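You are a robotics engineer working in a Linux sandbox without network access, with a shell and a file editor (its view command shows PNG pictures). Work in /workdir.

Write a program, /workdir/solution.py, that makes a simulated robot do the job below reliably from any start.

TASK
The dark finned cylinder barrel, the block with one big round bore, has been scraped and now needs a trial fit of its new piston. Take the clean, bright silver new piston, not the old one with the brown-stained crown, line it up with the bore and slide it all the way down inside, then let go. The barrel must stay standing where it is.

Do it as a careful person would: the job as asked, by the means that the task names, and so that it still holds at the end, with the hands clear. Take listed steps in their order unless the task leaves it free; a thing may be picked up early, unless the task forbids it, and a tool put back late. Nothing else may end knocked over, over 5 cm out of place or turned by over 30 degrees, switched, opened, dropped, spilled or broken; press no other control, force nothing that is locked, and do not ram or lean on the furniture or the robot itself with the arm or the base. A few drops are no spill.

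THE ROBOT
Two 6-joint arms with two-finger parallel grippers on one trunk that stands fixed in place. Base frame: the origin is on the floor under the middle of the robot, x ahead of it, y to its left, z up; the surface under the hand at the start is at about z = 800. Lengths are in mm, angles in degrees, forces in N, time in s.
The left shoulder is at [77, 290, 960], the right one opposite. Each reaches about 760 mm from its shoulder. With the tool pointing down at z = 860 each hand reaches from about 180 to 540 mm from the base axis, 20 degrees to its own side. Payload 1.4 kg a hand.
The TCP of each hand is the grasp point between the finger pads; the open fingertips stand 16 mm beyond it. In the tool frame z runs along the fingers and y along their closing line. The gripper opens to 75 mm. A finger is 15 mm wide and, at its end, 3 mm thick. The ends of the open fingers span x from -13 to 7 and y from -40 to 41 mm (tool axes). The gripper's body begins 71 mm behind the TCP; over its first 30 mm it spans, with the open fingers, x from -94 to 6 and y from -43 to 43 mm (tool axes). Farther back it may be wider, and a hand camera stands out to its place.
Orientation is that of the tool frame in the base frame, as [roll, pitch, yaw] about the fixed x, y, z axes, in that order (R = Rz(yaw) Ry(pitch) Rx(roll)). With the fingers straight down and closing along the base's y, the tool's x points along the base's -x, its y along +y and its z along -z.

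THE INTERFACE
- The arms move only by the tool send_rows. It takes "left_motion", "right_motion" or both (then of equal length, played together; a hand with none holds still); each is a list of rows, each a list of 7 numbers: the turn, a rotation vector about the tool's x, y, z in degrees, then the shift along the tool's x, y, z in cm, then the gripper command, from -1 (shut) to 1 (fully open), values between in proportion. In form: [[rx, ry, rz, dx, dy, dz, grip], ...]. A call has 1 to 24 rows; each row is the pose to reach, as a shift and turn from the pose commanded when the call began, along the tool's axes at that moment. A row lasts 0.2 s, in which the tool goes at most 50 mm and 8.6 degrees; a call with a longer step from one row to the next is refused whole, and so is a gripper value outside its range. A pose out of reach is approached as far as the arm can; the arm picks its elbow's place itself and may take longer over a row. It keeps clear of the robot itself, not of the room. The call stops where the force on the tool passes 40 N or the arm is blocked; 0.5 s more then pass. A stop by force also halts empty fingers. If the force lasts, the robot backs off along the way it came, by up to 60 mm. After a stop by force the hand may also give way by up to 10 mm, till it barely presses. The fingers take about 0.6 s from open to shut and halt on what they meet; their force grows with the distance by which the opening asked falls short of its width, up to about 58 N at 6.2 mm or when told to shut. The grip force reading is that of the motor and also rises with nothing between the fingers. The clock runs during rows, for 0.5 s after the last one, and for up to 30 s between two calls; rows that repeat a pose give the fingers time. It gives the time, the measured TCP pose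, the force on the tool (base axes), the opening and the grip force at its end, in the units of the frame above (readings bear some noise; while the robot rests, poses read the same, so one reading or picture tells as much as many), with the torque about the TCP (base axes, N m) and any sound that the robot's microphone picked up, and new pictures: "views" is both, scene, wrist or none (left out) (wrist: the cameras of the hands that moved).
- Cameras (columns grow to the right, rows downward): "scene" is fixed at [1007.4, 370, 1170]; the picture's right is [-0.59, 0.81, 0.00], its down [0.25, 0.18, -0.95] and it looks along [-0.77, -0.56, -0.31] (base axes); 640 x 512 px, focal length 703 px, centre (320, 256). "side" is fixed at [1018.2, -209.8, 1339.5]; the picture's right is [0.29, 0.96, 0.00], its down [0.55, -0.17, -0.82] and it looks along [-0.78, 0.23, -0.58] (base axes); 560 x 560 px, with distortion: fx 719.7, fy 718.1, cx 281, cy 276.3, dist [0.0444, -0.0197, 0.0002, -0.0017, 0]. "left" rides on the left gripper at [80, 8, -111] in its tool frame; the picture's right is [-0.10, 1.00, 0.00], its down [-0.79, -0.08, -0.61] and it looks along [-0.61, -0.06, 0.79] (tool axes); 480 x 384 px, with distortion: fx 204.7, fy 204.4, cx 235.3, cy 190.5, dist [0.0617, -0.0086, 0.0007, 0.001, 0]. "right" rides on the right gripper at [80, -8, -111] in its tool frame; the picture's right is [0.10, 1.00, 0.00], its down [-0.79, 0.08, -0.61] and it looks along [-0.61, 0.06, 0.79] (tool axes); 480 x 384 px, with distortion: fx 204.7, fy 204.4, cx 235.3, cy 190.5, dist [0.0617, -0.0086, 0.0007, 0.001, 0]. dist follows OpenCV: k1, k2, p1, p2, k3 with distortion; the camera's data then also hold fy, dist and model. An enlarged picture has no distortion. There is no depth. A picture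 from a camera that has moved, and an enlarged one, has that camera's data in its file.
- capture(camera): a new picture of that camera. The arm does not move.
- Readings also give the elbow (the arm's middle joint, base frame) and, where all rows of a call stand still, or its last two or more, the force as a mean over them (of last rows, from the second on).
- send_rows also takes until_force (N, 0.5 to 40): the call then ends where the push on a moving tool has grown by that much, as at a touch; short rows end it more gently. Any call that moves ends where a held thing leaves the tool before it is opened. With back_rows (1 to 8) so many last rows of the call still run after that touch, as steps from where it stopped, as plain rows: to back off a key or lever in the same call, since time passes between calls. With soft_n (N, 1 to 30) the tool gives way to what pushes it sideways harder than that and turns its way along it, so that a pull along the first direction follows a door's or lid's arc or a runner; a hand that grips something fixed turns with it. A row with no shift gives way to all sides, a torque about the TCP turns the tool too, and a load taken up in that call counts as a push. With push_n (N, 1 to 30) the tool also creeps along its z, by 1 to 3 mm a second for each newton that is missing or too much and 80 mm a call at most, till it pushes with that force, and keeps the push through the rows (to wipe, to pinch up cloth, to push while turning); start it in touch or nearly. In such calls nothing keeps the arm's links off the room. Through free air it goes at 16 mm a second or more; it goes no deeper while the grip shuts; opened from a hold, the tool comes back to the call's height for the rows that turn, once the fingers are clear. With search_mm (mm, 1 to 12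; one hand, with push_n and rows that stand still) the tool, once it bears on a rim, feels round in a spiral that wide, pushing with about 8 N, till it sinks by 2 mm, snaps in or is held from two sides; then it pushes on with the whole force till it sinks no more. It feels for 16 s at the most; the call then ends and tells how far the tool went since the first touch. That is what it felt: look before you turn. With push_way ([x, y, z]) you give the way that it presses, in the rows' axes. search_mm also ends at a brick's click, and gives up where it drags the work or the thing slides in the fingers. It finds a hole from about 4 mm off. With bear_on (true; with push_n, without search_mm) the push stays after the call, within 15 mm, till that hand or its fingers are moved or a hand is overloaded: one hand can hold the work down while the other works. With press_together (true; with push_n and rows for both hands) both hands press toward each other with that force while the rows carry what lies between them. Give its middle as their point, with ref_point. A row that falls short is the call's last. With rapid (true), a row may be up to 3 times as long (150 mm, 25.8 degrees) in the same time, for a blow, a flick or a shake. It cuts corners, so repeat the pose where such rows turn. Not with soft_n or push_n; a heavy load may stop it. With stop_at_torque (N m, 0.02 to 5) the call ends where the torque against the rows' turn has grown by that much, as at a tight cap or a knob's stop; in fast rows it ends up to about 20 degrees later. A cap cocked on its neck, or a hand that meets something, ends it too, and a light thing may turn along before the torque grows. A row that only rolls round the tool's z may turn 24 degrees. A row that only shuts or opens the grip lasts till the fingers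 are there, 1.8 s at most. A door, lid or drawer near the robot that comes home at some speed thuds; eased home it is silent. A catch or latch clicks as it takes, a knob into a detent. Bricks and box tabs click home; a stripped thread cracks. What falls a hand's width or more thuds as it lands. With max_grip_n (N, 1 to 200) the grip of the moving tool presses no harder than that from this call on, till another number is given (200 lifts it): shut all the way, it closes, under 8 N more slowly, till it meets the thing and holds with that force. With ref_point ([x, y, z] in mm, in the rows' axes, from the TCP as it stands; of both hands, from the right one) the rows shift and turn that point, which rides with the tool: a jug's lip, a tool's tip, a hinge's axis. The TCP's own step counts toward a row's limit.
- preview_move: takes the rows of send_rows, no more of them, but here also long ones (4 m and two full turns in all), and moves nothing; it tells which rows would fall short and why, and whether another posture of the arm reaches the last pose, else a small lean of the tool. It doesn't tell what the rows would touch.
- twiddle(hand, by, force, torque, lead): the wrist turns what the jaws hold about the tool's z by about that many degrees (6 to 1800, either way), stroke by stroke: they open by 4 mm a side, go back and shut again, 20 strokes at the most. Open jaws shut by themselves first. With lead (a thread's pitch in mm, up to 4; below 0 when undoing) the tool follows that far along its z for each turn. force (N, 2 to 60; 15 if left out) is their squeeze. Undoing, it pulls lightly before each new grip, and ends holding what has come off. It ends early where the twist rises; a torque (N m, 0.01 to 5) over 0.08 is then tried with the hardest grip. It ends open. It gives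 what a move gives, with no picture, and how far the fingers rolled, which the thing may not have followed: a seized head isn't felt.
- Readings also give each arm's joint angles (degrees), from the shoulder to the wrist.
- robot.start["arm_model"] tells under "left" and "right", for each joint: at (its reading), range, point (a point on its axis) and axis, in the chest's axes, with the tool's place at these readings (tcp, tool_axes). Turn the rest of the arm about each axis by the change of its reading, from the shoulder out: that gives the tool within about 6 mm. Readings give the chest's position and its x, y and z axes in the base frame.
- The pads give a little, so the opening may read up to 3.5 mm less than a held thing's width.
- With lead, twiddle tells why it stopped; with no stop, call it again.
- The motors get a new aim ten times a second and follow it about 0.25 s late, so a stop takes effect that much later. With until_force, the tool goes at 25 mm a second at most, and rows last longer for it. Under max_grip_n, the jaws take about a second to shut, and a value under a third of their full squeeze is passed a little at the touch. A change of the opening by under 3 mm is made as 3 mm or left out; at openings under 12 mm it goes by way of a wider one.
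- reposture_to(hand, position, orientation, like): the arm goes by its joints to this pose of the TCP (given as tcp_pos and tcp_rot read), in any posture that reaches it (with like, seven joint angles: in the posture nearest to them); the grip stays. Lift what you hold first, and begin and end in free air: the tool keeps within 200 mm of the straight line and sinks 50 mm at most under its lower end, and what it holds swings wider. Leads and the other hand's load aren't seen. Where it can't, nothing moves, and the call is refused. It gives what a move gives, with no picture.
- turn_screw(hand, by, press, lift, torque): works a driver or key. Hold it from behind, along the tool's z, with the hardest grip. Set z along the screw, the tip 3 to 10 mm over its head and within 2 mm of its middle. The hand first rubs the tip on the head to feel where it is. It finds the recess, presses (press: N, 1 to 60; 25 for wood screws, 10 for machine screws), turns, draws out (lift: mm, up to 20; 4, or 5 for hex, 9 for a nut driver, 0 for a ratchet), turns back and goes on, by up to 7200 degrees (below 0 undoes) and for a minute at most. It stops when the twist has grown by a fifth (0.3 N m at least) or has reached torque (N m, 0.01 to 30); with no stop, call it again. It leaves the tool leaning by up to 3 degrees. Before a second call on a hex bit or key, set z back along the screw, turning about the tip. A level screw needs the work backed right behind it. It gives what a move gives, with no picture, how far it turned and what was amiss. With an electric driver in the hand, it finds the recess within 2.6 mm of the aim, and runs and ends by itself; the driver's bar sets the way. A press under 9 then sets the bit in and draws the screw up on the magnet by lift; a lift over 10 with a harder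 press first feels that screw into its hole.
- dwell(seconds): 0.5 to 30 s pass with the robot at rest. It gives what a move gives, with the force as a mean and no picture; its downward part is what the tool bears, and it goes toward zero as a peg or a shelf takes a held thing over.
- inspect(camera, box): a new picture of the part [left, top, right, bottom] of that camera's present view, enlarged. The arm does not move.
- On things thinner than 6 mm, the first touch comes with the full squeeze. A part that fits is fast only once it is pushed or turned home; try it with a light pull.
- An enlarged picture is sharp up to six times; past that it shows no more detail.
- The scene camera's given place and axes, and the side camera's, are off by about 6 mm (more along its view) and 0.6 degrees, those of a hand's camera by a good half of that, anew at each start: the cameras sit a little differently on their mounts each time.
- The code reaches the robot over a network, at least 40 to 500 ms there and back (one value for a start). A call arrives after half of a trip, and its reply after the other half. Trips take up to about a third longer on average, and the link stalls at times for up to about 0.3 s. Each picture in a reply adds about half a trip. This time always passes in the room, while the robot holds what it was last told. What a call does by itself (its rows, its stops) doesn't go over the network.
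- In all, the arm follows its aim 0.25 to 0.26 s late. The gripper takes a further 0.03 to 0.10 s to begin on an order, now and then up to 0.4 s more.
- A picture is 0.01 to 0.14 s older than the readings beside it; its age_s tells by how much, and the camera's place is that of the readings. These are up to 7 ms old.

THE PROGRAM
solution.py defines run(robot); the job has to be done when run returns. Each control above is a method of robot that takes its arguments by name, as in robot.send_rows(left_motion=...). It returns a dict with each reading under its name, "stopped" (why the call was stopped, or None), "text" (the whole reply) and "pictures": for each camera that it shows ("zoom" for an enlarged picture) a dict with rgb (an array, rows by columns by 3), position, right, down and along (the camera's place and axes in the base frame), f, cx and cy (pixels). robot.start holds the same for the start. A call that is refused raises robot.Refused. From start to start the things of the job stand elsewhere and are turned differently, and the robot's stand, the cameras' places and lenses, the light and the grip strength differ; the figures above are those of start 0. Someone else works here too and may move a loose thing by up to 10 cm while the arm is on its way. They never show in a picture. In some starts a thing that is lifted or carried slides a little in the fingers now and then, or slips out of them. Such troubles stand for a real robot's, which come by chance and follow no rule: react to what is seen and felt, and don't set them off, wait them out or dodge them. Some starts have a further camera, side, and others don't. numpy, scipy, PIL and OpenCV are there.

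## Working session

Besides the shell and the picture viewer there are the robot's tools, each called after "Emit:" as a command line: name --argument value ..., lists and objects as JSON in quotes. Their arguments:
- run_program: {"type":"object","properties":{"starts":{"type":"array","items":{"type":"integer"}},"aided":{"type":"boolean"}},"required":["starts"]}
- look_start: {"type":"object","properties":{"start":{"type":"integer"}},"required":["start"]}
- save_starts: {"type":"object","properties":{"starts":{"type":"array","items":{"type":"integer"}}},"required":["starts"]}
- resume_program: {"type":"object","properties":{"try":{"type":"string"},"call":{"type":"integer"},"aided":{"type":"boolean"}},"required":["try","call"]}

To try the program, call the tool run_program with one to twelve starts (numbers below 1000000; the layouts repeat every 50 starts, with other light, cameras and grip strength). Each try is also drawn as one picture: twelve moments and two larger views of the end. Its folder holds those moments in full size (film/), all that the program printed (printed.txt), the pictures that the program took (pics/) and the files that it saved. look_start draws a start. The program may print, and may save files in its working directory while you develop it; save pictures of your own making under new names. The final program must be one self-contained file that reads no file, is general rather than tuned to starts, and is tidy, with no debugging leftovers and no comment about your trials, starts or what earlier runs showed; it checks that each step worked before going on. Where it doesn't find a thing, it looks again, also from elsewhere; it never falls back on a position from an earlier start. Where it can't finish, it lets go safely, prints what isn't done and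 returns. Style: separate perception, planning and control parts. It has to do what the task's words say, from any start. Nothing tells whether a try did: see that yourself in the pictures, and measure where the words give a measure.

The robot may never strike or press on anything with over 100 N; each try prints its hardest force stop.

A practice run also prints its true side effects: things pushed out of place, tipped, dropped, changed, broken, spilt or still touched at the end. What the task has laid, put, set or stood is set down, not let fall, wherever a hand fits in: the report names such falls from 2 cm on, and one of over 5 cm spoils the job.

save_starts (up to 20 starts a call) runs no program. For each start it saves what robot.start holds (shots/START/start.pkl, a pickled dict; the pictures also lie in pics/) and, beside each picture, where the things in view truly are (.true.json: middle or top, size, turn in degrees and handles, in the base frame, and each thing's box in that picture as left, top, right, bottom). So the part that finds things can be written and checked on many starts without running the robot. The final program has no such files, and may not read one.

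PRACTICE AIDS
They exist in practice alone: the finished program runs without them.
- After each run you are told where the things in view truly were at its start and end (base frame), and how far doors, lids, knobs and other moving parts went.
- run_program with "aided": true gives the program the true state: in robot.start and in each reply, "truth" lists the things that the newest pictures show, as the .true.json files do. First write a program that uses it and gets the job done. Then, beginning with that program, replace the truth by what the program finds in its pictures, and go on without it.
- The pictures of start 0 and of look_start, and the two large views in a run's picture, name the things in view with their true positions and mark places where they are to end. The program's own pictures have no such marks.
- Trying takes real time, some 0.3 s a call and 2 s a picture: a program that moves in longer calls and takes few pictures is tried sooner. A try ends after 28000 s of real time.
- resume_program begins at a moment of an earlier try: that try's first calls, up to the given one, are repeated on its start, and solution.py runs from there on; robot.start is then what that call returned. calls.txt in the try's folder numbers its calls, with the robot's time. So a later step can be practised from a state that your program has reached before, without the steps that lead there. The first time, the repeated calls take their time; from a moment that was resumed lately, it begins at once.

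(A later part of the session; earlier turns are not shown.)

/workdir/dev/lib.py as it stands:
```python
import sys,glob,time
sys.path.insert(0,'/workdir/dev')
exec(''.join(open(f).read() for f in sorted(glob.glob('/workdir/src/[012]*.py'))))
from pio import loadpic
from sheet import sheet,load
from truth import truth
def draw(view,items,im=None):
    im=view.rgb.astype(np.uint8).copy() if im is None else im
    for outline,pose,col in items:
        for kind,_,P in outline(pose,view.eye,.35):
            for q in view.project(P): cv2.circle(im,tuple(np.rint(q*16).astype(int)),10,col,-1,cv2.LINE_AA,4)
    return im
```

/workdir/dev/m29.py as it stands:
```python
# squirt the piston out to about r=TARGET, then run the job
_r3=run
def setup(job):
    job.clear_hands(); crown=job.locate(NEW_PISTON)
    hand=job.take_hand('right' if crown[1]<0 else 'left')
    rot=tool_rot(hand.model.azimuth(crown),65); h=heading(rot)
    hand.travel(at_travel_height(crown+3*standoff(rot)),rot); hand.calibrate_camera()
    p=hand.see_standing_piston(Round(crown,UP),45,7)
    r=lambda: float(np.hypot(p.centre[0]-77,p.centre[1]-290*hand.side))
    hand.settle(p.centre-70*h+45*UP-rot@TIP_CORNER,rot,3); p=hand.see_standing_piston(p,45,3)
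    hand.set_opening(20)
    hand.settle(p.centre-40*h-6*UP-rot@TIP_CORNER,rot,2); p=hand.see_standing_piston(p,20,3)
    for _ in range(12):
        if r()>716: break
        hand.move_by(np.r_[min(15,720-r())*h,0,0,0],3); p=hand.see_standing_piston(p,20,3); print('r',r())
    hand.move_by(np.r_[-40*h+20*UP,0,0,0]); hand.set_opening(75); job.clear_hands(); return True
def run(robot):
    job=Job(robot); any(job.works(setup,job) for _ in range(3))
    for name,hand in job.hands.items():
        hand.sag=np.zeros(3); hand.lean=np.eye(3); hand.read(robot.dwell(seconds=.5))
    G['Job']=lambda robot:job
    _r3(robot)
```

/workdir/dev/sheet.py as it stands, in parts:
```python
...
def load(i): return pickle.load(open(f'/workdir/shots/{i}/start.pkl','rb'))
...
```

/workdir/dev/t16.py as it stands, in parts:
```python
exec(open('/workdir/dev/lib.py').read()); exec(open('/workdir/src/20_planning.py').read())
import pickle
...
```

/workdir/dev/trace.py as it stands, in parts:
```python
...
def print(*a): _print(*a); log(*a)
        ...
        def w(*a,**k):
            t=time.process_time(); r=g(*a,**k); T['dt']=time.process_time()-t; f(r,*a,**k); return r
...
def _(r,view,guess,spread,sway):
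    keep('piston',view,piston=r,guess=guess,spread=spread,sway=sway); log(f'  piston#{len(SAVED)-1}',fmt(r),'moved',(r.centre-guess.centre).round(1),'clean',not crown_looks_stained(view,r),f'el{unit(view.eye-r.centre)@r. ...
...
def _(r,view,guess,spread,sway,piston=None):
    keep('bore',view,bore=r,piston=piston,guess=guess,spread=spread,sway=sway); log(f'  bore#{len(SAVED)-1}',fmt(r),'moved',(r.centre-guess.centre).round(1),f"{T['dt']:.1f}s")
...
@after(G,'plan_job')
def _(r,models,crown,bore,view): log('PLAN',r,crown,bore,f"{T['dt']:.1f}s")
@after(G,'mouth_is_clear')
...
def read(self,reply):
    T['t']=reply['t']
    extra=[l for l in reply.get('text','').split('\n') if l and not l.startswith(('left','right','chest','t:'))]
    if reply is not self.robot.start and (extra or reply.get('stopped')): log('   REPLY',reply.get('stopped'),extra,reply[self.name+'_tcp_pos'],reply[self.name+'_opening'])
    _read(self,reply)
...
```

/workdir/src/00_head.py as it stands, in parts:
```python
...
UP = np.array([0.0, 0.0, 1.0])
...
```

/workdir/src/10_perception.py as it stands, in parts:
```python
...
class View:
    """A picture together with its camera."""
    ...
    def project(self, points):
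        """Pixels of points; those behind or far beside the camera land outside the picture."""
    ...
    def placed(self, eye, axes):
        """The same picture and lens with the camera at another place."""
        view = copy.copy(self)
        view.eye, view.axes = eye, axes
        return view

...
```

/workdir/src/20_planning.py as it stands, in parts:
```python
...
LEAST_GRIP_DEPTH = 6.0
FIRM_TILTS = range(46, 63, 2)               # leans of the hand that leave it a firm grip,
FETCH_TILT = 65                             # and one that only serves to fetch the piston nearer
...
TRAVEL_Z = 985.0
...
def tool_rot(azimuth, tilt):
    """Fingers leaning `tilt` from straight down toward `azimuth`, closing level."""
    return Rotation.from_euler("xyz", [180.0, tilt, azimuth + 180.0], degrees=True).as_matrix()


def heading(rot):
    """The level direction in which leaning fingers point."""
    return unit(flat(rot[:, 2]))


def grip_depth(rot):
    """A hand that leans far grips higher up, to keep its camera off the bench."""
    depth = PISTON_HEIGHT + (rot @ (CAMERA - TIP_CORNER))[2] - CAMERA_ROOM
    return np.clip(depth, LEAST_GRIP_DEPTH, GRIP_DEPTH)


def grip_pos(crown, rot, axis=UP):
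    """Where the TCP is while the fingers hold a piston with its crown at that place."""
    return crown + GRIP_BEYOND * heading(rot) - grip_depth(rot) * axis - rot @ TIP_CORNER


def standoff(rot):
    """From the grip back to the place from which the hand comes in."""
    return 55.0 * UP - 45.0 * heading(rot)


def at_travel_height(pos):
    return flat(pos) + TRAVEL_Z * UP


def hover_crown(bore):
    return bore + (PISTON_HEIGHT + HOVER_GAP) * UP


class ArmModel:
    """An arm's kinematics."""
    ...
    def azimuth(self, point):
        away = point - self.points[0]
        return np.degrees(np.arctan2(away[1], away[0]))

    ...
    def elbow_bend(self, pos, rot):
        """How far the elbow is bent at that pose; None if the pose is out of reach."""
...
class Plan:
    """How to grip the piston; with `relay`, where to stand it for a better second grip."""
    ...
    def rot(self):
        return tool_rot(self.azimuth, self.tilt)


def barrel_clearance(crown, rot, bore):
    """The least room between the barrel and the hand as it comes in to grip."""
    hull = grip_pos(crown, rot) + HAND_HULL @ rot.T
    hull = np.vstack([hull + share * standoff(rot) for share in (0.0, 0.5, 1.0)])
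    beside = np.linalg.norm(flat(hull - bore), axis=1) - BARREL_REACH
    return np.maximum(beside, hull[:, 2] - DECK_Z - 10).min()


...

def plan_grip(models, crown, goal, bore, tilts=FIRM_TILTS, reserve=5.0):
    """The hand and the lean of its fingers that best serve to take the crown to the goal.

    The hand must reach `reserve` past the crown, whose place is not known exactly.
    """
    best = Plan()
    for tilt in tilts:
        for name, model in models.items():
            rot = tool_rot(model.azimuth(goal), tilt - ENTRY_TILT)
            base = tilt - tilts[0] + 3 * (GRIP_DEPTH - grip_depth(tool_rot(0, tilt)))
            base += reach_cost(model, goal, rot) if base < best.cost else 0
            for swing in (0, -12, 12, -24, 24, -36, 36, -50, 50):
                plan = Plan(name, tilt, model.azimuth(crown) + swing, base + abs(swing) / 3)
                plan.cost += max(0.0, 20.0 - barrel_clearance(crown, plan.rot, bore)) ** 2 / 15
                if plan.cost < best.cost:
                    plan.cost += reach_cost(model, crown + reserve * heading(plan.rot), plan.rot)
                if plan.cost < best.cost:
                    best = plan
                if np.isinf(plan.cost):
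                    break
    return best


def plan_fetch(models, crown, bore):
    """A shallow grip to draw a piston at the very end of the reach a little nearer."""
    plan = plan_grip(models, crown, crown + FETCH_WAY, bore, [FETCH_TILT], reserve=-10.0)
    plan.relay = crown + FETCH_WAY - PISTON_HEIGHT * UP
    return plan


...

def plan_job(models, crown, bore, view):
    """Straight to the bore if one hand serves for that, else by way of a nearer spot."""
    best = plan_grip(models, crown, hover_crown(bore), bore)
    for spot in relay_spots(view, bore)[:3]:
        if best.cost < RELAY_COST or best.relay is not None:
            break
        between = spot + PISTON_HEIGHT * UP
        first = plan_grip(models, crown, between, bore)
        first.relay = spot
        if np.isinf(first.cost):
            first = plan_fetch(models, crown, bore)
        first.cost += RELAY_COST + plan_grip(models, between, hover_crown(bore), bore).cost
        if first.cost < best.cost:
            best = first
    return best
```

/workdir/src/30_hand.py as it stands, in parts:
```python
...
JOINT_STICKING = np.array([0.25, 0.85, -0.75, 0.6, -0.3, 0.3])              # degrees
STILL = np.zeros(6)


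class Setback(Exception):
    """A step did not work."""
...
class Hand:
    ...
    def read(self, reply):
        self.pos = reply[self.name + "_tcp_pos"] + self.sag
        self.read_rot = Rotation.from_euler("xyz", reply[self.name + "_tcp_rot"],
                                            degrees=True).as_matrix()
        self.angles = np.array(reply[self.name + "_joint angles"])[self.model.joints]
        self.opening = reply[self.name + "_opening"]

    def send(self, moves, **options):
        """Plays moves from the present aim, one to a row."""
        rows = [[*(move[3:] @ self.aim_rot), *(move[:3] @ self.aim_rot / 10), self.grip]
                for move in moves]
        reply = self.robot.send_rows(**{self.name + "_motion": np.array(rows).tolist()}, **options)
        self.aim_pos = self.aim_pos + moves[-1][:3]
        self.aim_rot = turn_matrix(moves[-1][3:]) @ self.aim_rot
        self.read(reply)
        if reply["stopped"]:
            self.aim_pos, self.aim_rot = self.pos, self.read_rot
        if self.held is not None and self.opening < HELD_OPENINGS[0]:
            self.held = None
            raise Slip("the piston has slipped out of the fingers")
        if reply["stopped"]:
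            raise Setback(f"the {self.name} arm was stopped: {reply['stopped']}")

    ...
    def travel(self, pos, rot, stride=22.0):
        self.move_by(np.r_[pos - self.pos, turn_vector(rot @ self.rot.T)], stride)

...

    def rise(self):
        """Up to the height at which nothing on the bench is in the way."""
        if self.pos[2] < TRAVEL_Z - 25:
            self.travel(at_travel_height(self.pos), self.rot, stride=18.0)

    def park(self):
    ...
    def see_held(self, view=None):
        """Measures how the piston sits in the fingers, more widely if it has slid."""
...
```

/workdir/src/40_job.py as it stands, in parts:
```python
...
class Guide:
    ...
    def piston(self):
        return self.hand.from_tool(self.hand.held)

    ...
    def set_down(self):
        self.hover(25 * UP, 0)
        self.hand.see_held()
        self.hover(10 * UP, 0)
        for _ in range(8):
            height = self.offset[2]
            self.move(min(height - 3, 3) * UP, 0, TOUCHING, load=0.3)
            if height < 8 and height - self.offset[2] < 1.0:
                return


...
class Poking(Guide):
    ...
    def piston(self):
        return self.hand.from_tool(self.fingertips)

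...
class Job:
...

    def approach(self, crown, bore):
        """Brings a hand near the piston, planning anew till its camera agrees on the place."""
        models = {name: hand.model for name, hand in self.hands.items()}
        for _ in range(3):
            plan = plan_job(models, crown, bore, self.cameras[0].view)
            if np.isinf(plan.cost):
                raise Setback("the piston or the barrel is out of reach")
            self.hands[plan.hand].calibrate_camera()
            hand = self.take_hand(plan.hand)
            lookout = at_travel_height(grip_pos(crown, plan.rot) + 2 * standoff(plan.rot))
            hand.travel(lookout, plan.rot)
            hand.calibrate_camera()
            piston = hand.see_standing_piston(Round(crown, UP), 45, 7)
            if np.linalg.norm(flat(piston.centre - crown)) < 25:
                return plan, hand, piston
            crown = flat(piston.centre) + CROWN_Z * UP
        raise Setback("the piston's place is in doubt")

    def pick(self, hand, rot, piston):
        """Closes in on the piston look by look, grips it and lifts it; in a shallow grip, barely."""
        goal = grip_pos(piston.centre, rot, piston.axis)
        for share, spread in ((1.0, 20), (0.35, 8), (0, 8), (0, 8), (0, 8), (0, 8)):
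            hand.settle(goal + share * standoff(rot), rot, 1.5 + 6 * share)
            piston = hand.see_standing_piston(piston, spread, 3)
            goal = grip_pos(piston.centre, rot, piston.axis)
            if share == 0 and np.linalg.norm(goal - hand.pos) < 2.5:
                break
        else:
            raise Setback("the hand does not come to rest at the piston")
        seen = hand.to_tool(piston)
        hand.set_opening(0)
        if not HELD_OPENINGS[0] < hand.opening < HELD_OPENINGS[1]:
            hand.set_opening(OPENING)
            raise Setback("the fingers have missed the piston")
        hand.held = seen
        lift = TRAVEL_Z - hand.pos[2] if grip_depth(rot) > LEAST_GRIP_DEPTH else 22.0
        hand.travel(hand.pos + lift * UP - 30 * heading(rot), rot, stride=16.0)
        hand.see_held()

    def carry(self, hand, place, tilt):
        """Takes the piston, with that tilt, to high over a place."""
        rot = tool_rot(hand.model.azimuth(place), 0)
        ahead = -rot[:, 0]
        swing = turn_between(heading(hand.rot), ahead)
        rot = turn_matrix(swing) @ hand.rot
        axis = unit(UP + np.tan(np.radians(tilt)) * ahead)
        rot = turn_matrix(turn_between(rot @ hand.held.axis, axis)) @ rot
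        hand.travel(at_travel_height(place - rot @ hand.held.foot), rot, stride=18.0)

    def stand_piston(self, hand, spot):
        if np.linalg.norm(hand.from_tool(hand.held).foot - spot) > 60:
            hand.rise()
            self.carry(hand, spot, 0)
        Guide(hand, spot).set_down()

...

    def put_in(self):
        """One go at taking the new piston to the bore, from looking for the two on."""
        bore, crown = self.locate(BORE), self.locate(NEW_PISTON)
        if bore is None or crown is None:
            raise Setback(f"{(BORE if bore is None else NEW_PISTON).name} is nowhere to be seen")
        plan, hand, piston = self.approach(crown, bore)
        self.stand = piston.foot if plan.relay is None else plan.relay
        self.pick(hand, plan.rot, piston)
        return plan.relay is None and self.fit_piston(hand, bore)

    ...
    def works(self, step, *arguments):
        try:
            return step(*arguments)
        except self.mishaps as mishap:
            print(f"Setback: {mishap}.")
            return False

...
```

```bash
cd /workdir && python3 - <<'E'
p='src/30_hand.py'; s=open(p).read()
s=s.replace('''        if reply["stopped"]:
            self.aim_pos, self.aim_rot = self.pos, self.read_rot
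''','''        stopped = reply["stopped"] or ("out of reach" in reply["text"] and "out of reach")
        if stopped:
            self.aim_pos, self.aim_rot = self.pos, self.read_rot
''')
s=s.replace('''        if reply["stopped"]:
            raise Setback(f"the {self.name} arm was stopped: {reply['stopped']}")
''','''        if stopped:
            raise Setback(f"the {self.name} arm did not finish its move: {stopped}")
''')
s=s.replace('''    def rise(self):
        """Up to the height at which nothing on the bench is in the way."""
        if self.pos[2] < TRAVEL_Z - 25:
            self.travel(at_travel_height(self.pos), self.rot, stride=18.0)
''','''    def draw_back(self):
        """A little way up and back, as the hand came in."""
        self.travel(self.pos + 0.6 * standoff(self.rot), self.rot, stride=10.0)

    def rise(self):
        """Up to the height at which nothing on the bench is in the way."""
        if self.angles[2] < STRETCHED_ELBOW:
            self.draw_back()
        if self.pos[2] < TRAVEL_Z - 25:
            self.travel(at_travel_height(self.pos), self.rot, stride=18.0)
''')
s=s.replace('''STILL = np.zeros(6)
''','''STRETCHED_ELBOW = 50.0                      # bent less, the arm can't go straight up
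STILL = np.zeros(6)
''')
open(p,'w').write(s)

p='src/20_planning.py'; s=open(p).read()
s=s.replace('''def plan_grip(models, crown, goal, bore, tilts=FIRM_TILTS, reserve=5.0):''','''def plan_grip(models, crown, goal, bore, reserve=0.0, tilts=FIRM_TILTS):''')
s=s.replace("bore, [FETCH_TILT], reserve=-10.0)","bore, reserve=-10.0, tilts=[FETCH_TILT])")
s=s.replace('''def plan_job(models, crown, bore, view):''','''def plan_job(models, crown, bore, view, reserve):''')
s=s.replace("best = plan_grip(models, crown, hover_crown(bore), bore)","best = plan_grip(models, crown, hover_crown(bore), bore, reserve)")
s=s.replace("first = plan_grip(models, crown, between, bore)","first = plan_grip(models, crown, between, bore, reserve)")
s=s.replace('''        return tool_rot(self.azimuth, self.tilt)
''','''        return tool_rot(self.azimuth, self.tilt)

    def lookout(self, crown):
        """A pose high on the way in, steep enough for the camera to see the piston."""
        rot = tool_rot(self.azimuth, min(self.tilt, 48))
        return at_travel_height(crown + 2.2 * standoff(rot)), rot
''')
open(p,'w').write(s)

p='src/40_job.py'; s=open(p).read()
s=s.replace('''    def approach(self, crown, bore):''','''    def approach(self, crown, bore, reserve):''')
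s=s.replace("self.cameras[0].view)\n            if np.isinf","self.cameras[0].view, reserve)\n            if np.isinf")
s=s.replace('''            lookout = at_travel_height(grip_pos(crown, plan.rot) + 2 * standoff(plan.rot))
            hand.travel(lookout, plan.rot)
''','''            hand.travel(*plan.lookout(crown))
''')
s=s.replace('''grips it and lifts it; in a shallow grip, barely."""''','''grips it and lifts it a little."""''')
s=s.replace('''        lift = TRAVEL_Z - hand.pos[2] if grip_depth(rot) > LEAST_GRIP_DEPTH else 22.0
        hand.travel(hand.pos + lift * UP - 30 * heading(rot), rot, stride=16.0)
        hand.see_held()
''','''        hand.draw_back()
''')
s=s.replace('''        """Takes the piston, with that tilt, to high over a place."""
''','''        """Takes the piston, with that tilt, to high over a place."""
        hand.rise()
        hand.see_held()
''')
s=s.replace('''            hand.rise()
            self.carry(hand, spot, 0)
''','''            self.carry(hand, spot, 0)
''')
s=s.replace('''    def put_in(self):
        """One go at taking the new piston to the bore, from looking for the two on."""
''','''    def put_in(self, reserve):
        """One go at taking the new piston to the bore, with that much reach to spare."""
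''')
s=s.replace("self.approach(crown, bore)","self.approach(crown, bore, reserve)")
s=s.replace('''    for _ in range(8):
        if job.works(job.put_in):''','''    for go in range(10):
        if job.works(job.put_in, 5.0 + 2.5 * go):''')
open(p,'w').write(s)
p='dev/trace.py'; s=open(p).read()
s=s.replace("def _(r,models,crown,bore,view):","def _(r,models,crown,bore,view,reserve):")
s=s.replace("if l and not l.startswith(('left','right','chest','t:'))]","if l and (not l.startswith(('left','right','chest','t:')) or ' hand ' in l)]")
open(p,'w').write(s)
E
cat > dev/t23.py <<'E'
exec(open('/workdir/dev/lib.py').read())
import pickle
st=pickle.load(open('/workdir/shots/5/start.pkl','rb')); m=ArmModel(st,'right')
cam=View(st['pictures']['right'])
R=Rotation.from_euler('xyz',st['right_tcp_rot'],degrees=True).as_matrix(); eye=(cam.eye-st['right_tcp_pos'])@R; ax=cam.axes@R
for r in (380,500,600,680,716,737):
  for tilt in (46,48,56,65):
    c=np.array([77+r*np.cos(.3),-290+r*np.sin(.3),838]); pl=Plan('right',tilt,m.azimuth(c)); pos,rot=pl.lookout(c)
    v=cam.placed(pos+rot@eye,ax@rot.T); old=at_travel_height(grip_pos(c,pl.rot)+2*standoff(pl.rot)); w=cam.placed(old+pl.rot@eye,ax@pl.rot.T)
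    print(r,tilt,m.elbow_bend(pos,rot),v.project(c-38*UP).round(),w.project(c-38*UP).round(),(pos-old).round())
E
python3 dev/t23.py
```

```text
380 46 132.6245208316908 [240.  45.] [240.  42.] [-3. -1.  0.]
380 48 134.65498353134544 [241.  38.] [241.  35.] [-3. -1.  0.]
380 56 134.65498353134544 [241.  38.] [244.   4.] [-1. -0.  0.]
380 65 134.65498353134544 [241.  38.] [249. -39.] [1. 0. 0.]
500 46 111.01903704014929 [240.  45.] [240.  42.] [-3. -1.  0.]
500 48 113.54168617073243 [241.  38.] [241.  35.] [-3. -1.  0.]
500 56 113.54168617073243 [241.  38.] [244.   4.] [-1. -0.  0.]
500 65 113.54168617073243 [241.  38.] [249. -39.] [1. 0. 0.]
600 46 84.12634347327746 [240.  45.] [240.  42.] [-4. -1.  0.]
600 48 87.34812001888307 [241.  38.] [241.  35.] [-3. -1.  0.]
600 56 87.34812001888307 [241.  38.] [244.   4.] [-1. -0.  0.]
600 65 87.34812001888307 [241.  38.] [249. -39.] [1. 0. 0.]
680 46 49.326686579915865 [240.  45.] [240.  42.] [-4. -1.  0.]
680 48 55.00052229009684 [241.  38.] [241.  35.] [-3. -1.  0.]
680 56 55.00052229009684 [241.  38.] [244.   4.] [-1. -0.  0.]
680 65 55.00052229009684 [241.  38.] [249. -39.] [1. 0. 0.]
716 46 None [240.  45.] [240.  42.] [-4. -1.  0.]
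716 48 21.237251072969556 [241.  38.] [241.  35.] [-3. -1.  0.]
716 56 21.237251072969556 [241.  38.] [244.   4.] [-1. -0.  0.]
716 65 21.237251072969556 [241.  38.] [249. -39.] [1. 0. 0.]
737 46 None [240.  45.] [240.  42.] [-4. -1.  0.]
737 48 None [241.  38.] [241.  35.] [-3. -1.  0.]
737 56 None [241.  38.] [244.   4.] [-1. -0.  0.]
737 65 None [241.  38.] [249. -39.] [1. 0. 0.]
```

```bash
cd /workdir && sed -i 's/crown + 2.2 \* standoff(rot)/crown + 3 * standoff(rot)/; s/for share in (0.0, 0.5, 1.0)\])/for share in (0.0, 0.5, 1.0, 1.5, 2.0)])/' src/20_planning.py && python3 dev/t23.py | awk 'NR%4==1||NR%4==0'; cat src/*.py dev/trace.py dev/m29.py > solution.py; awk 'length>100{print FILENAME": "FNR}' src/*.py
```

```text
380 46 136.96167795885725 [238.  66.] [240.  42.] [-38. -12.   0.]
380 65 138.8332092574622 [238.  60.] [249. -39.] [-34. -11.   0.]
500 46 118.5923923261653 [238.  66.] [240.  42.] [-38. -12.   0.]
500 65 120.95619191005116 [238.  60.] [249. -39.] [-34. -11.   0.]
600 46 95.0031949661654 [238.  66.] [240.  42.] [-38. -12.   0.]
600 65 97.88317350972666 [238.  60.] [249. -39.] [-34. -11.   0.]
680 46 67.8153538895866 [238.  66.] [240.  42.] [-38. -12.   0.]
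680 65 71.82024014360366 [238.  60.] [249. -39.] [-34. -11.   0.]
716 46 49.327120513329575 [238.  66.] [240.  42.] [-38. -12.   0.]
716 65 55.00089385062195 [238.  60.] [249. -39.] [-34. -11.   0.]
737 46 30.992115257656423 [238.  66.] [240.  42.] [-38. -12.   0.]
737 65 40.990370596402165 [238.  60.] [249. -39.] [-34. -11.   0.]
```

Emit:
run_program --starts '[39,24,33,5,38,46,28,19]'

```text
start 39: the program ran to its end; ended at 533 s after 278 calls; force stops 0; side effects: none; picture: runs/065_start39/film.png
truly, at the start (base frame, mm): new piston middle [620.0, -40.0, 820.0], turned -125.0 degrees; cylinder bore top [491.0, 210.0, 800.0], turned -171.0 degrees; dowel pin middle [458.0, 197.0, 888.0], turned 159.0 degrees; cylinder barrel middle [486.0, 202.0, 844.0], turned 159.0 degrees; dowel pin middle [524.0, 223.0, 888.0], turned 159.0 degrees
truly, at the end (base frame, mm): new piston middle [728.0, 13.0, 820.0], turned -113.0 degrees; cylinder bore top [491.0, 210.0, 800.0], turned -171.0 degrees; dowel pin middle [458.0, 197.0, 888.0], turned 159.0 degrees; cylinder barrel middle [486.0, 202.0, 844.0], turned 159.0 degrees; dowel pin middle [524.0, 223.0, 888.0], turned 159.0 degrees
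r 597.7851670578357
r 612.0830936319597
r 626.223713095031
r 641.7932303735328
r 657.5077839653924
r 670.680566216381
r 687.6533767081904
r 701.3214306275202
r 717.5790152789809
Setback: the left arm did not finish its move: out of reach.
Setback: the left arm did not finish its move: out of reach.
Setback: the left arm did not finish its move: out of reach.
Setback: the left arm did not finish its move: out of reach.
Setback: the left arm did not finish its move: out of reach.
Setback: the left arm did not finish its move: out of reach.
Setback: the left arm did not finish its move: out of reach.
Setback: the left arm did not finish its move: out of reach.
Setback: the left arm did not finish its move: out of reach.
Setback: the left arm did not finish its move: out of reach.
Setback: the left arm did not finish its move: out of reach.
Setback: the left arm did not finish its move: out of reach.
Setback: the left arm did not finish its move: out of reach.
Not done: the new piston is not in the bore.

start 24: the program ran to its end; ended at 355 s after 221 calls; force stops 0; side effects: none; picture: runs/065_start24/film.png
truly, at the start (base frame, mm): new piston middle [719.0, -67.0, 820.0], turned 18.0 degrees; dowel pin middle [623.0, 104.0, 888.0], turned -99.0 degrees; cylinder barrel middle [652.0, 70.0, 844.0], turned -99.0 degrees; dowel pin middle [663.0, 44.0, 888.0], turned -99.0 degrees
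truly, at the end (base frame, mm): new piston middle [643.0, 74.0, 820.0], turned 42.0 degrees; cylinder bore top [643.0, 74.0, 800.0], turned -69.0 degrees
r 681.1309668369787
r 695.4515359744755
r 710.8611346384761
r 719.5096371359163
Done: the new piston is down in the bore, and the hands are clear.

start 33: the program ran to its end; ended at 404 s after 176 calls; force stops 0; side effects: none; picture: runs/065_start33/film.png
truly, at the start (base frame, mm): new piston middle [721.0, -1.0, 820.0], turned -106.0 degrees; cylinder bore top [608.0, 184.0, 800.0], turned 82.0 degrees; dowel pin middle [605.0, 220.0, 888.0], turned 52.0 degrees; dowel pin middle [611.0, 148.0, 888.0], turned 53.0 degrees; cylinder barrel middle [602.0, 191.0, 844.0], turned 52.0 degrees
truly, at the end (base frame, mm): new piston middle [608.0, 184.0, 820.0], turned -95.0 degrees; cylinder bore top [608.0, 184.0, 800.0], turned 83.0 degrees; dowel pin middle [605.0, 220.0, 888.0], turned 53.0 degrees; cylinder barrel middle [602.0, 191.0, 844.0], turned 53.0 degrees
r 706.2149870900882
r 719.2861498514349
Setback: the piston cannot be made out in the fingers.
Setback: the piston cannot be made out in the fingers.
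Setback: the piston cannot be made out in the fingers.
Setback: the piston cannot be made out in the fingers.
Setback: the new piston is nowhere to be seen.
Done: the new piston is down in the bore, and the hands are clear.

start 5: the program ran to its end; ended at 196 s after 89 calls; force stops 0; side effects: none; picture: runs/065_start5/film.png
truly, at the start (base frame, mm): new piston middle [716.0, -42.0, 820.0], turned -90.0 degrees; cylinder bore top [528.0, 100.0, 800.0], turned 92.0 degrees; dowel pin middle [519.0, 135.0, 888.0], turned 62.0 degrees; dowel pin middle [537.0, 65.0, 888.0], turned 62.0 degrees; cylinder barrel middle [520.0, 106.0, 844.0], turned 62.0 degrees
truly, at the end (base frame, mm): new piston middle [528.0, 100.0, 820.0], turned -73.0 degrees; cylinder bore top [528.0, 100.0, 800.0], turned 92.0 degrees; dowel pin middle [519.0, 135.0, 888.0], turned 62.0 degrees
r 689.700664036241
r 704.5543606563774
r 719.2847213809073
Done: the new piston is down in the bore, and the hands are clear.

start 38: the program ran to its end; ended at 696 s after 407 calls; force stops 0; side effects: new piston on the floor; picture: runs/065_start38/film.png
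truly, at the start (base frame, mm): new piston middle [639.0, -96.0, 820.0], turned -165.0 degrees; cylinder bore top [464.0, 128.0, 800.0], turned 59.0 degrees; dowel pin middle [452.0, 94.0, 888.0], turned 29.0 degrees; dowel pin middle [476.0, 162.0, 888.0], turned 29.0 degrees; cylinder barrel middle [461.0, 137.0, 844.0], turned 29.0 degrees
truly, at the end (base frame, mm): cylinder bore top [464.0, 128.0, 800.0], turned 59.0 degrees; dowel pin middle [476.0, 162.0, 888.0], turned 29.0 degrees; cylinder barrel middle [461.0, 137.0, 844.0], turned 29.0 degrees; dowel pin middle [452.0, 94.0, 888.0], turned 29.0 degrees
Setback: the piston is not where it was seen.
r 542.612706210716
r 556.7708797365798
r 571.6199547023525
r 586.9420258399509
r 601.599491320098
r 616.7312076437644
r 631.3100687816722
r 646.5879817820054
r 661.8751479372551
r 676.5953255143407
r 692.9865365923946
r 708.0983711178719
Setback: the right arm did not finish its move: out of reach.
Setback: the right arm did not finish its move: out of reach.
Setback: the right arm did not finish its move: out of reach.
Setback: the right arm did not finish its move: out of reach.
Setback: the right arm did not finish its move: out of reach.
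Setback: the right arm did not finish its move: out of reach.
Setback: the right arm did not finish its move: out of reach.
Setback: the right arm did not finish its move: out of reach.
Setback: the right arm did not finish its move: out of reach.
Setback: the right arm did not finish its move: out of reach.
Setback: the right arm did not finish its move: out of reach.
Setback: the right arm did not finish its move: out of reach.
Setback: the new piston is nowhere to be seen.
Setback: the right arm did not finish its move: out of reach.
Setback: the right arm did not finish its move: out of reach.
Setback: the right arm did not finish its move: out of reach.
Setback: the new piston is nowhere to be seen.
Setback: the right arm did not finish its move: out of reach.
Setback: the right arm did not finish its move: out of reach.
Setback: the right arm did not finish its move: out of reach.
Setback: the piston has slipped out of the fingers.
Setback: the new piston is nowhere to be seen.
Setback: the new piston is nowhere to be seen.
Not done: the new piston is not in the bore.

start 46: the program ran to its end; ended at 216 s after 116 calls; force stops 0; side effects: none; picture: runs/065_start46/film.png
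truly, at the start (base frame, mm): new piston middle [587.0, 7.0, 820.0], turned 137.0 degrees; cylinder bore top [676.0, 156.0, 800.0], turned -111.0 degrees; dowel pin middle [670.0, 121.0, 888.0], turned -141.0 degrees; dowel pin middle [682.0, 191.0, 888.0], turned -141.0 degrees; cylinder barrel middle [681.0, 147.0, 844.0], turned -141.0 degrees
truly, at the end (base frame, mm): new piston middle [676.0, 156.0, 820.0], turned 169.0 degrees; cylinder bore top [676.0, 156.0, 800.0], turned -112.0 degrees
r 581.126253909551
r 595.5153225898462
r 610.3311735880745
r 625.1253960676254
r 640.6386391045278
r 655.9716346329749
r 670.2155956343149
r 686.0995948157628
r 700.4877143931375
r 714.813885783877
r 721.6642143948176
Done: the new piston is down in the bore, and the hands are clear.

start 28: the program ran to its end; ended at 249 s after 119 calls; force stops 0; side effects: none; picture: runs/065_start28/film.png
truly, at the start (base frame, mm): new piston middle [649.0, -181.0, 820.0], turned -13.0 degrees; cylinder bore top [557.0, 53.0, 800.0], turned 65.0 degrees; dowel pin middle [549.0, 18.0, 888.0], turned 35.0 degrees; dowel pin middle [565.0, 88.0, 888.0], turned 35.0 degrees; cylinder barrel middle [553.0, 62.0, 844.0], turned 35.0 degrees
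truly, at the end (base frame, mm): new piston middle [557.0, 53.0, 820.0], turned 12.0 degrees; cylinder bore top [557.0, 53.0, 800.0], turned 65.0 degrees
Setback: the piston is not where it was seen.
r 508.08429654982746
r 522.5131917172966
r 536.9905720113163
r 552.6180434051528
r 566.568929289781
r 581.7493568642948
r 598.0785435268867
r 612.2385253674553
r 627.7841099578493
r 642.5114274205743
r 658.0454543809664
r 672.6586134100177
Done: the new piston is down in the bore, and the hands are clear.

start 19: the program ran to its end; ended at 414 s after 192 calls; force stops 0; side effects: none; picture: runs/065_start19/film.png
truly, at the start (base frame, mm): new piston middle [621.0, -102.0, 820.0], turned 7.0 degrees; dowel pin middle [579.0, 98.0, 888.0], turned -162.0 degrees; cylinder barrel middle [598.0, 119.0, 844.0], turned -162.0 degrees; dowel pin middle [615.0, 160.0, 888.0], turned -162.0 degrees
truly, at the end (base frame, mm): new piston middle [597.0, 129.0, 820.0], turned 51.0 degrees; cylinder bore top [597.0, 129.0, 800.0], turned -132.0 degrees
r 579.1738941498179
r 592.8450748540271
r 606.5885595615729
r 620.5102683983858
r 637.0908824276497
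r 650.8440153374642
r 666.4496578506804
r 681.233203162321
r 696.3071409342386
r 709.9456557223785
r 722.3951667361739
Setback: the piston has slipped out of the fingers.
Setback: the piston has slipped out of the fingers.
Done: the new piston is down in the bore, and the hands are clear.
```

```bash
cd /workdir && grep -A45 "r 717" runs/065_start39/log.txt | grep -v "bore" | cut -c1-260; grep PLAN runs/065_start39/log.txt | cut -c1-170; echo; grep -A200 "r 708" runs/065_start38/log.txt | grep -v "bore\|piston#.*q0.[0-3]" | cut -c1-260 | head -70
```

```text
[92] r 717.5790152789809
[96] opening 75 -> 74.5 at [657.4  -22.3  849.47]
[106]   piston#14 [727.4   4.6 835.7] [-0.1  0.3] q0.76 moved [ 2.4 -0.4 -2.3] clean True el0.83 1.1s
[106] LOCATED the new piston [728.18   3.91 838.  ]
[106] PLAN Plan(hand='left', tilt=62, azimuth=np.float64(-23.906754963901026), cost=np.float64(112.42217966209353), relay=None) [728.18   3.91 838.  ] [491.67 198.39 888.  ] 1.6s
[106]   fingers [-4.1  2.  -1.8] 0.54
[121]   piston#15 [725.9  20.7 824.9] [ 2.5 -1.4] q0.75 moved [ -2.3  16.8 -13.1] clean True el0.50 1.1s
[121]   lean [ 0.2 -2.8 -0.2] sag 6.9
[126]   piston#16 [735.4  14.1 837.5] [-0.1  0.6] q0.72 moved [ 2.7 -2.7 -0.5] clean True el0.19 0.1s
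[126]   lean [-0.1 -2.5  0.3] sag 7.7
[132]   piston#17 [736.7  12.1 838.7] [ 0.1 -0. ] q0.61 moved [ 1.3 -2.7  0.7] clean True el-0.04 0.2s
[132]   lean [-0.1 -2.5  0.3] sag 6.9
[134]    REPLY None ['left hand out of reach, approached as far as the arm can: row 3 (row 3: the arm is stretched; short by 8.0 mm and 0.0 degrees)'] [727.2, 17.3, 861.3] 75.1
[134] Setback: the left arm did not finish its move: out of reach.
[138]    REPLY None ['left hand out of reach, approached as far as the arm can: row 6 (row 6: the arm is stretched; short by 22.0 mm and 0.0 degrees)'] [696.8, 32.0, 931.3] 75.1
[138] Setback: the left arm did not finish its move: out of reach.
[146]   piston#19 [727.4   4.6 835.8] [-0.1  0.3] q0.76 moved [ 2.4 -0.4 -2.2] clean True el0.83 0.8s
[146] LOCATED the new piston [728.19   3.91 838.  ]
[146] PLAN Plan(hand='left', tilt=65, azimuth=np.float64(-23.906812369786774), cost=np.float64(72.89432648773379), relay=array([688.19,   3.91, 800.  ])) [728.19   3.91 838.  ] [491.68 198.38 888.  ] 0.6s
[157]   piston#20 [733.   19.4 838.6] [-0.2 -0.8] q0.77 moved [ 4.8 15.5  0.6] clean True el0.56 1.3s
[157]   lean [ 0.4 -2.7 -0.3] sag 6.1
[166]   piston#21 [735.7  13.  836.3] [0.3 0.9] q0.69 moved [ 3.1 -4.2 -1.7] clean True el0.15 0.2s
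[166]   lean [ 0.  -2.6  0.6] sag 8.0
[171]   piston#22 [735.6  10.2 837.9] [ 0.  -0.1] q0.61 moved [-0.3 -3.8 -0.1] clean True el-0.04 0.2s
[171]   lean [ 0.1 -2.7  0.5] sag 8.0
[179]   piston#23 [742.1   5.7 839.6] [ 0.1 -0.1] q0.51 moved [ 6.4 -4.4  1.6] clean True el-0.19 1.5s
[179]   lean [ 0.1 -2.7  0.5] sag 6.4
[182]    REPLY None ['left hand out of reach, approached as far as the arm can: row 2 (row 2: the arm is stretched; short by 6.0 mm and 0.0 degrees)'] [728.3, 12.2, 831.7] 75.1
[182] Setback: the left arm did not finish its move: out of reach.
[194]   piston#25 [727.4   4.6 835.8] [-0.1  0.3] q0.76 moved [ 2.4 -0.4 -2.2] clean True el0.83 0.6s
[194] LOCATED the new piston [728.19   3.91 838.  ]
[194] PLAN Plan(hand='left', tilt=65, azimuth=np.float64(-23.906840047909068), cost=np.float64(72.89674136133792), relay=array([688.19,   3.91, 800.  ])) [728.19   3.91 838.  ] [491.68 198.38 888.  ] 0.9s
[206]   piston#26 [733.1  18.2 838.6] [-0.2 -0.6] q0.74 moved [ 4.9 14.3  0.6] clean True el0.53 1.3s
[206]   lean [ 0.5 -2.8 -0. ] sag 5.8
[211]   piston#27 [735.6  13.7 835.6] [0.  0.7] q0.71 moved [ 3.1 -2.7 -2.4] clean True el0.19 0.2s
[211]   lean [ 0.2 -2.5  0.5] sag 8.4
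[216]   piston#28 [736.7  12.4 838.3] [0.2 0.1] q0.63 moved [ 1.  -2.1  0.3] clean True el-0.04 0.2s
[216]   lean [ 0.2 -2.7  0.7] sag 8.0
[222]   piston#29 [743.9   8.1 838.9] [-0.2 -0.1] q0.52 moved [ 7.1 -4.3  0.9] clean True el-0.16 1.6s
[222]   lean [ 0.2 -2.6  0.5] sag 7.1
[106] PLAN Plan(hand='left', tilt=62, azimuth=np.float64(-23.906754963901026), cost=np.float64(112.42217966209353), relay=None) [728.18   3.91 838.  ] [491.67 198.39 888.
[146] PLAN Plan(hand='left', tilt=65, azimuth=np.float64(-23.906812369786774), cost=np.float64(72.89432648773379), relay=array([688.19,   3.91, 800.  ])) [728.19   3.91 8
[194] PLAN Plan(hand='left', tilt=65, azimuth=np.float64(-23.906840047909068), cost=np.float64(72.89674136133792), relay=array([688.19,   3.91, 800.  ])) [728.19   3.91 8
[238] PLAN Plan(hand='left', tilt=65, azimuth=np.float64(-23.90685658755308), cost=np.float64(72.89077251398147), relay=array([688.18,   3.91, 800.  ])) [728.18   3.91 83
[279] PLAN Plan(hand='left', tilt=65, azimuth=np.float64(-23.906963421379565), cost=np.float64(72.89527133637955), relay=array([688.19,   3.91, 800.  ])) [728.19   3.91 8
[325] PLAN Plan(hand='left', tilt=65, azimuth=np.float64(-23.90683938335206), cost=np.float64(72.88687800938129), relay=array([688.18,   3.91, 800.  ])) [728.18   3.91 83
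[367] PLAN Plan(hand='left', tilt=65, azimuth=np.float64(-23.906777010806618), cost=np.float64(72.88913256589619), relay=array([688.18,   3.91, 800.  ])) [728.18   3.91 8
[410] PLAN Plan(hand='left', tilt=65, azimuth=np.float64(-23.906971286033667), cost=np.float64(72.90243512061565), relay=array([688.19,   3.9 , 800.  ])) [728.19   3.9  8
[450] PLAN Plan(hand='left', tilt=65, azimuth=np.float64(-23.906879607725465), cost=np.float64(72.89362991170233), relay=array([688.19,   3.91, 800.  ])) [728.19   3.91 8
[492] PLAN Plan(hand='left', tilt=65, azimuth=np.float64(-23.9069349209187), cost=np.float64(72.8961022611924), relay=array([688.19,   3.91, 800.  ])) [728.19   3.91 838.

[138] r 708.0983711178719
[143] opening 75 -> 74.6 at [637.9   -6.   850.15]
[153]   piston#21 [697.4  19.2 838.2] [-0.2  0.4] q0.81 moved [-0.1 -0.8  0.2] clean True el0.68 0.2s
[153] LOCATED the new piston [697.47  19.3  838.  ]
[153] PLAN Plan(hand='right', tilt=60, azimuth=np.float64(26.604746590282843), cost=np.float64(50.185103239336904), relay=None) [697.47  19.3  838.  ] [459.81 116.4  888.  ] 2.0s
[165]   piston#22 [700.6  28.6 829.3] [1.1 2.1] q0.81 moved [ 3.1  9.3 -8.7] clean True el0.49 1.7s
[165]   lean [-0.9 -1.9  1. ] sag 3.6
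[170]   piston#23 [706.8  32.4 838.3] [-0.2  0.2] q0.77 moved [ 3.2 -1.8  0.3] clean True el0.20 0.2s
[170]   lean [-1.1 -1.8  1.3] sag 3.5
[180]   piston#24 [706.5  30.  838.6] [-0.2 -0.2] q0.57 moved [-0.1 -2.6  0.6] clean True el-0.00 1.4s
[180]   lean [-1.1 -1.5  1.2] sag 3.0
[185]    REPLY None ['right hand out of reach, approached as far as the arm can: row 1 (row 1: the arm is stretched; short by 7.0 mm and 0.0 degrees)'] [696.7, 25.7, 821.6] 74.6
[185] Setback: the right arm did not finish its move: out of reach.
[190]    REPLY None ['right hand out of reach, approached as far as the arm can: row 7 (row 7: the arm is stretched; short by 7.0 mm and 0.0 degrees)'] [671.4, 10.8, 958.2] 74.6
[190] Setback: the right arm did not finish its move: out of reach.
[197]   piston#26 [697.4  19.2 838.2] [-0.1  0.4] q0.81 moved [-0.1 -0.8  0.2] clean True el0.68 0.1s
[197] LOCATED the new piston [697.47  19.31 838.  ]
[197] PLAN Plan(hand='right', tilt=60, azimuth=np.float64(26.604811902667233), cost=np.float64(54.95555728005559), relay=None) [697.47  19.31 838.  ] [459.81 116.39 888.  ] 1.3s
[208]   piston#27 [702.2  34.1 836.4] [ 0.5 -0. ] q0.82 moved [ 4.7 14.7 -1.6] clean True el0.51 1.2s
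[208]   lean [-0.9 -2.   1.1] sag 3.5
[214]   piston#28 [706.8  32.5 838.3] [-0.3  0.1] q0.78 moved [ 3.1 -1.6  0.3] clean True el0.20 0.1s
[214]   lean [-1.  -1.8  1.2] sag 3.4
[220]   piston#29 [708.4  29.1 838.4] [-0.3 -0. ] q0.58 moved [ 1.8 -3.5  0.4] clean True el0.02 1.4s
[220]   lean [-1.1 -1.5  1.3] sag 3.1
[226]    REPLY None ['right hand out of reach, approached as far as the arm can: row 1 (row 1: the arm is stretched; short by 3.0 mm and 0.0 degrees)'] [698.8, 24.2, 831.8] 74.6
[226] Setback: the right arm did not finish its move: out of reach.
[230]    REPLY None ['right hand out of reach, approached as far as the arm can: row 7 (row 7: the arm is stretched; short by 18.0 mm and 0.0 degrees)'] [676.0, 10.3, 975.8] 74.6
[230] Setback: the right arm did not finish its move: out of reach.
[237]   piston#31 [697.5  19.3 838.1] [-0.2  0.4] q0.83 moved [-0.  -0.7  0.1] clean True el0.68 0.2s
[237] LOCATED the new piston [697.48  19.32 838.  ]
[237] PLAN Plan(hand='right', tilt=60, azimuth=np.float64(26.605383794777165), cost=np.float64(62.10831317403653), relay=None) [697.48  19.32 838.  ] [459.82 116.41 888.  ] 1.3s
[248]   piston#32 [702.4  34.5 836.7] [ 0.5 -0.1] q0.81 moved [ 4.9 15.2 -1.3] clean True el0.47 1.0s
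[248]   lean [-0.8 -1.9  1.1] sag 3.5
[256]   piston#33 [705.2  31.6 837.9] [-0.5  0.1] q0.75 moved [ 1.4 -2.6 -0.1] clean True el0.20 0.1s
[256]   lean [-1.  -1.6  1.3] sag 3.9
[259]   piston#34 [707.2  31.3 838.8] [-0.2  0. ] q0.60 moved [ 2.4 -0.3  0.8] clean True el0.01 0.2s
[259]   lean [-1.  -1.4  1.4] sag 3.2
[263]    REPLY None ['right hand out of reach, approached as far as the arm can: row 1 (row 1: the arm is stretched; short by 4.0 mm and 1.0 degrees)'] [699.6, 28.6, 839.9] 74.6
[263] Setback: the right arm did not finish its move: out of reach.
[268]    REPLY None ['right hand out of reach, approached as far as the arm can: row 7 (row 7: the arm is stretched; short by 13.0 mm and 0.0 degrees)'] [676.3, 17.2, 976.6] 74.6
[268] Setback: the right arm did not finish its move: out of reach.
[275]   piston#36 [697.5  19.3 838.1] [-0.2  0.4] q0.81 moved [-0.  -0.7  0.1] clean True el0.68 0.2s
[275] LOCATED the new piston [697.5   19.34 838.  ]
[275] PLAN Plan(hand='right', tilt=60, azimuth=np.float64(26.60649812151734), cost=np.float64(70.22124569667992), relay=None) [697.5   19.34 838.  ] [459.82 116.41 888.  ] 1.4s
[286]   piston#37 [702.2  34.4 836.2] [ 0.6 -0.1] q0.82 moved [ 4.7 15.  -1.8] clean True el0.47 1.1s
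[286]   lean [-0.8 -1.9  1.1] sag 3.8
[290]   piston#38 [706.5  32.3 838.7] [-0.4  0.2] q0.73 moved [ 2.8 -1.8  0.7] clean True el0.19 0.2s
[290]   lean [-0.9 -1.6  1.4] sag 3.4
[297]   piston#39 [706.5  29.9 837.5] [-0.1 -0.1] q0.61 moved [ 0.4 -2.5 -0.5] clean True el-0.00 0.1s
[297]   lean [-0.9 -1.5  1.3] sag 4.0
[306]   piston#40 [702.7  25.1 837.3] [0.  0.1] q0.58 moved [-3.8 -4.8 -0.7] clean True el-0.06 0.1s
[306]   lean [-1.  -1.6  1.4] sag 4.7
[314]   piston#41 [709.1  29.3 843.2] [-0.1 -0.2] q0.61 moved [6.4 4.2 5.2] clean True el-0.16 0.8s
[314]   lean [-0.9 -1.3  1.3] sag -0.5
[316]    REPLY None ['right hand out of reach, approached as far as the arm can: row 3 (row 3: the arm is stretched; short by 4.0 mm and 0.0 degrees)'] [706.1, 26.9, 862.6] 74.6
[316] Setback: the right arm did not finish its move: out of reach.
[320]    REPLY None ['right hand out of reach, approached as far as the arm can: row 6 (row 6: the arm is stretched; short by 17.0 mm and 0.0 degrees)'] [682.4, 13.4, 971.9] 74.6
[320] Setback: the right arm did not finish its move: out of reach.
[328]   piston#43 [697.5  19.3 838. ] [-0.2  0.4] q0.81 moved [-0.  -0.7  0. ] clean True el0.68 0.2s
[328] LOCATED the new piston [697.51  19.36 838.  ]
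[328] PLAN Plan(hand='right', tilt=62, azimuth=np.float64(26.607354226248148), cost=np.float64(77.03160826111466), relay=None) [697.51  19.36 838.  ] [459.82 116.41 888.  ] 1.2s
[339]   piston#44 [702.   33.7 832.4] [0.6 0.1] q0.81 moved [ 4.5 14.3 -5.6] clean True el0.48 1.3s
[339]   lean [-0.7 -1.9  1.1] sag 3.6
[346]   piston#45 [707.2  32.  838.1] [-0.4  0.2] q0.73 moved [ 3.6 -1.9  0.1] clean True el0.20 0.2s
[346]   lean [-0.9 -1.6  1.4] sag 3.8
[353]   piston#46 [706.5  30.  837.7] [-0.1 -0. ] q0.60 moved [-0.2 -2.2 -0.3] clean True el0.02 0.2s
[353]   lean [-0.9 -1.5  1.5] sag 4.1
[356]   piston#47 [709.6  28.8 838.9] [0.1 0. ] q0.51 moved [ 3.1 -1.2  0.9] clean True el-0.12 1.6s
[356]   lean [-0.9 -1.7  1.4] sag 3.2
[361]   piston#48 [710.1  29.1 838.2] [0. 0.] q0.57 moved [0.5 0.3 0.2] clean True el-0.11 1.5s
```

```bash
cd /workdir && grep -A90 "r 719" runs/065_start33/log.txt | grep -v "bore\|lean" | cut -c1-200 | head -64
```

```text
[40] r 719.2861498514349
[44] opening 75 -> 74.9 at [658.2   19.4  848.72]
[55] NO SIDE
[55] LOCATED the new piston [734.77   3.55 838.  ]
[55] PLAN Plan(hand='left', tilt=65, azimuth=np.float64(-23.72046683172797), cost=np.float64(83.04971176037131), relay=array([694.77,   3.55, 800.  ])) [734.77   3.55 838.  ] [607.87 191.95 888.  ] 1.
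[85] opening 0 -> 49.2 at [720.9  -10.3  842.88]
[93] MOVE to [ 0.  0. 25.] t0.0 F0.0 w0 -> [-0.4 -0.6 24.8] [0.2 0.1] bend 64
[93]   held [ 0.1 -0.1 11.2] [-51.8  -0.2] q0.54 open 49.2
[100] MOVE to [ 0.  0. 10.] t0.0 F0.0 w0 -> [-0.4 -0.8 15.2] [-0.5 -0.1] bend 65
[102] MOVE to [0. 0. 3.] t0.0 F0.3 w0 -> [-1.7  0.5  1.5] [0.5 0. ] bend 65
[105] MOVE to [-0.  -0.  -1.5] t0.0 F0.3 w0 -> [0.1 1.4 0.9] [-0.   0.1] bend 64
[106] opening 75.0 -> 74.9 at [687.9    8.3  845.88]
[116] LOCATED the new piston [700.26  19.79 838.  ]
[116] PLAN Plan(hand='left', tilt=60, azimuth=np.float64(-23.64005525001907), cost=np.float64(35.92391525893456), relay=None) [700.26  19.79 838.  ] [607.87 191.95 888.  ] 1.5s
[146] opening 0 -> 49.4 at [686.3    6.4  834.89]
[152]   held [-7.7 -0.1  7.1] [-49.7  -0.4] q0.47 open 49.4
[162] Setback: the piston cannot be made out in the fingers.
[162] Setback: the piston cannot be made out in the fingers.
[162] Setback: the piston cannot be made out in the fingers.
[162] Setback: the piston cannot be made out in the fingers.
[231] LOCATED the new piston None
[231] Setback: the new piston is nowhere to be seen.
[231]   held [-7.6 -0.1  7. ] [-49.6  -0.1] q0.47 open 49.4
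[263] MOVE to [ 0.  0. 25.] t0.0 F0.0 w0 -> [ 4.  -0.6 52.3] [-2.9 -0.1] bend 56
[263]   held [-7.7 -0.2  7. ] [-49.5  -0.1] q0.48 open 49.4
[270] MOVE to [ 0.  0. 10.] t0.0 F0.0 w0 -> [-0.2  1.2 15.5] [-0.6 -0.1] bend 56
[273] MOVE to [0. 0. 3.] t0.0 F0.3 w0 -> [-2.1 -0.   2.1] [0.4 0.1] bend 56
[275] MOVE to [-0.  -0.  -0.9] t0.0 F0.3 w0 -> [-0.5 -0.2  1.2] [ 0.1 -0. ] bend 56
[277] opening 75.0 -> 74.9 at [689.5   11.4  836.79]
```

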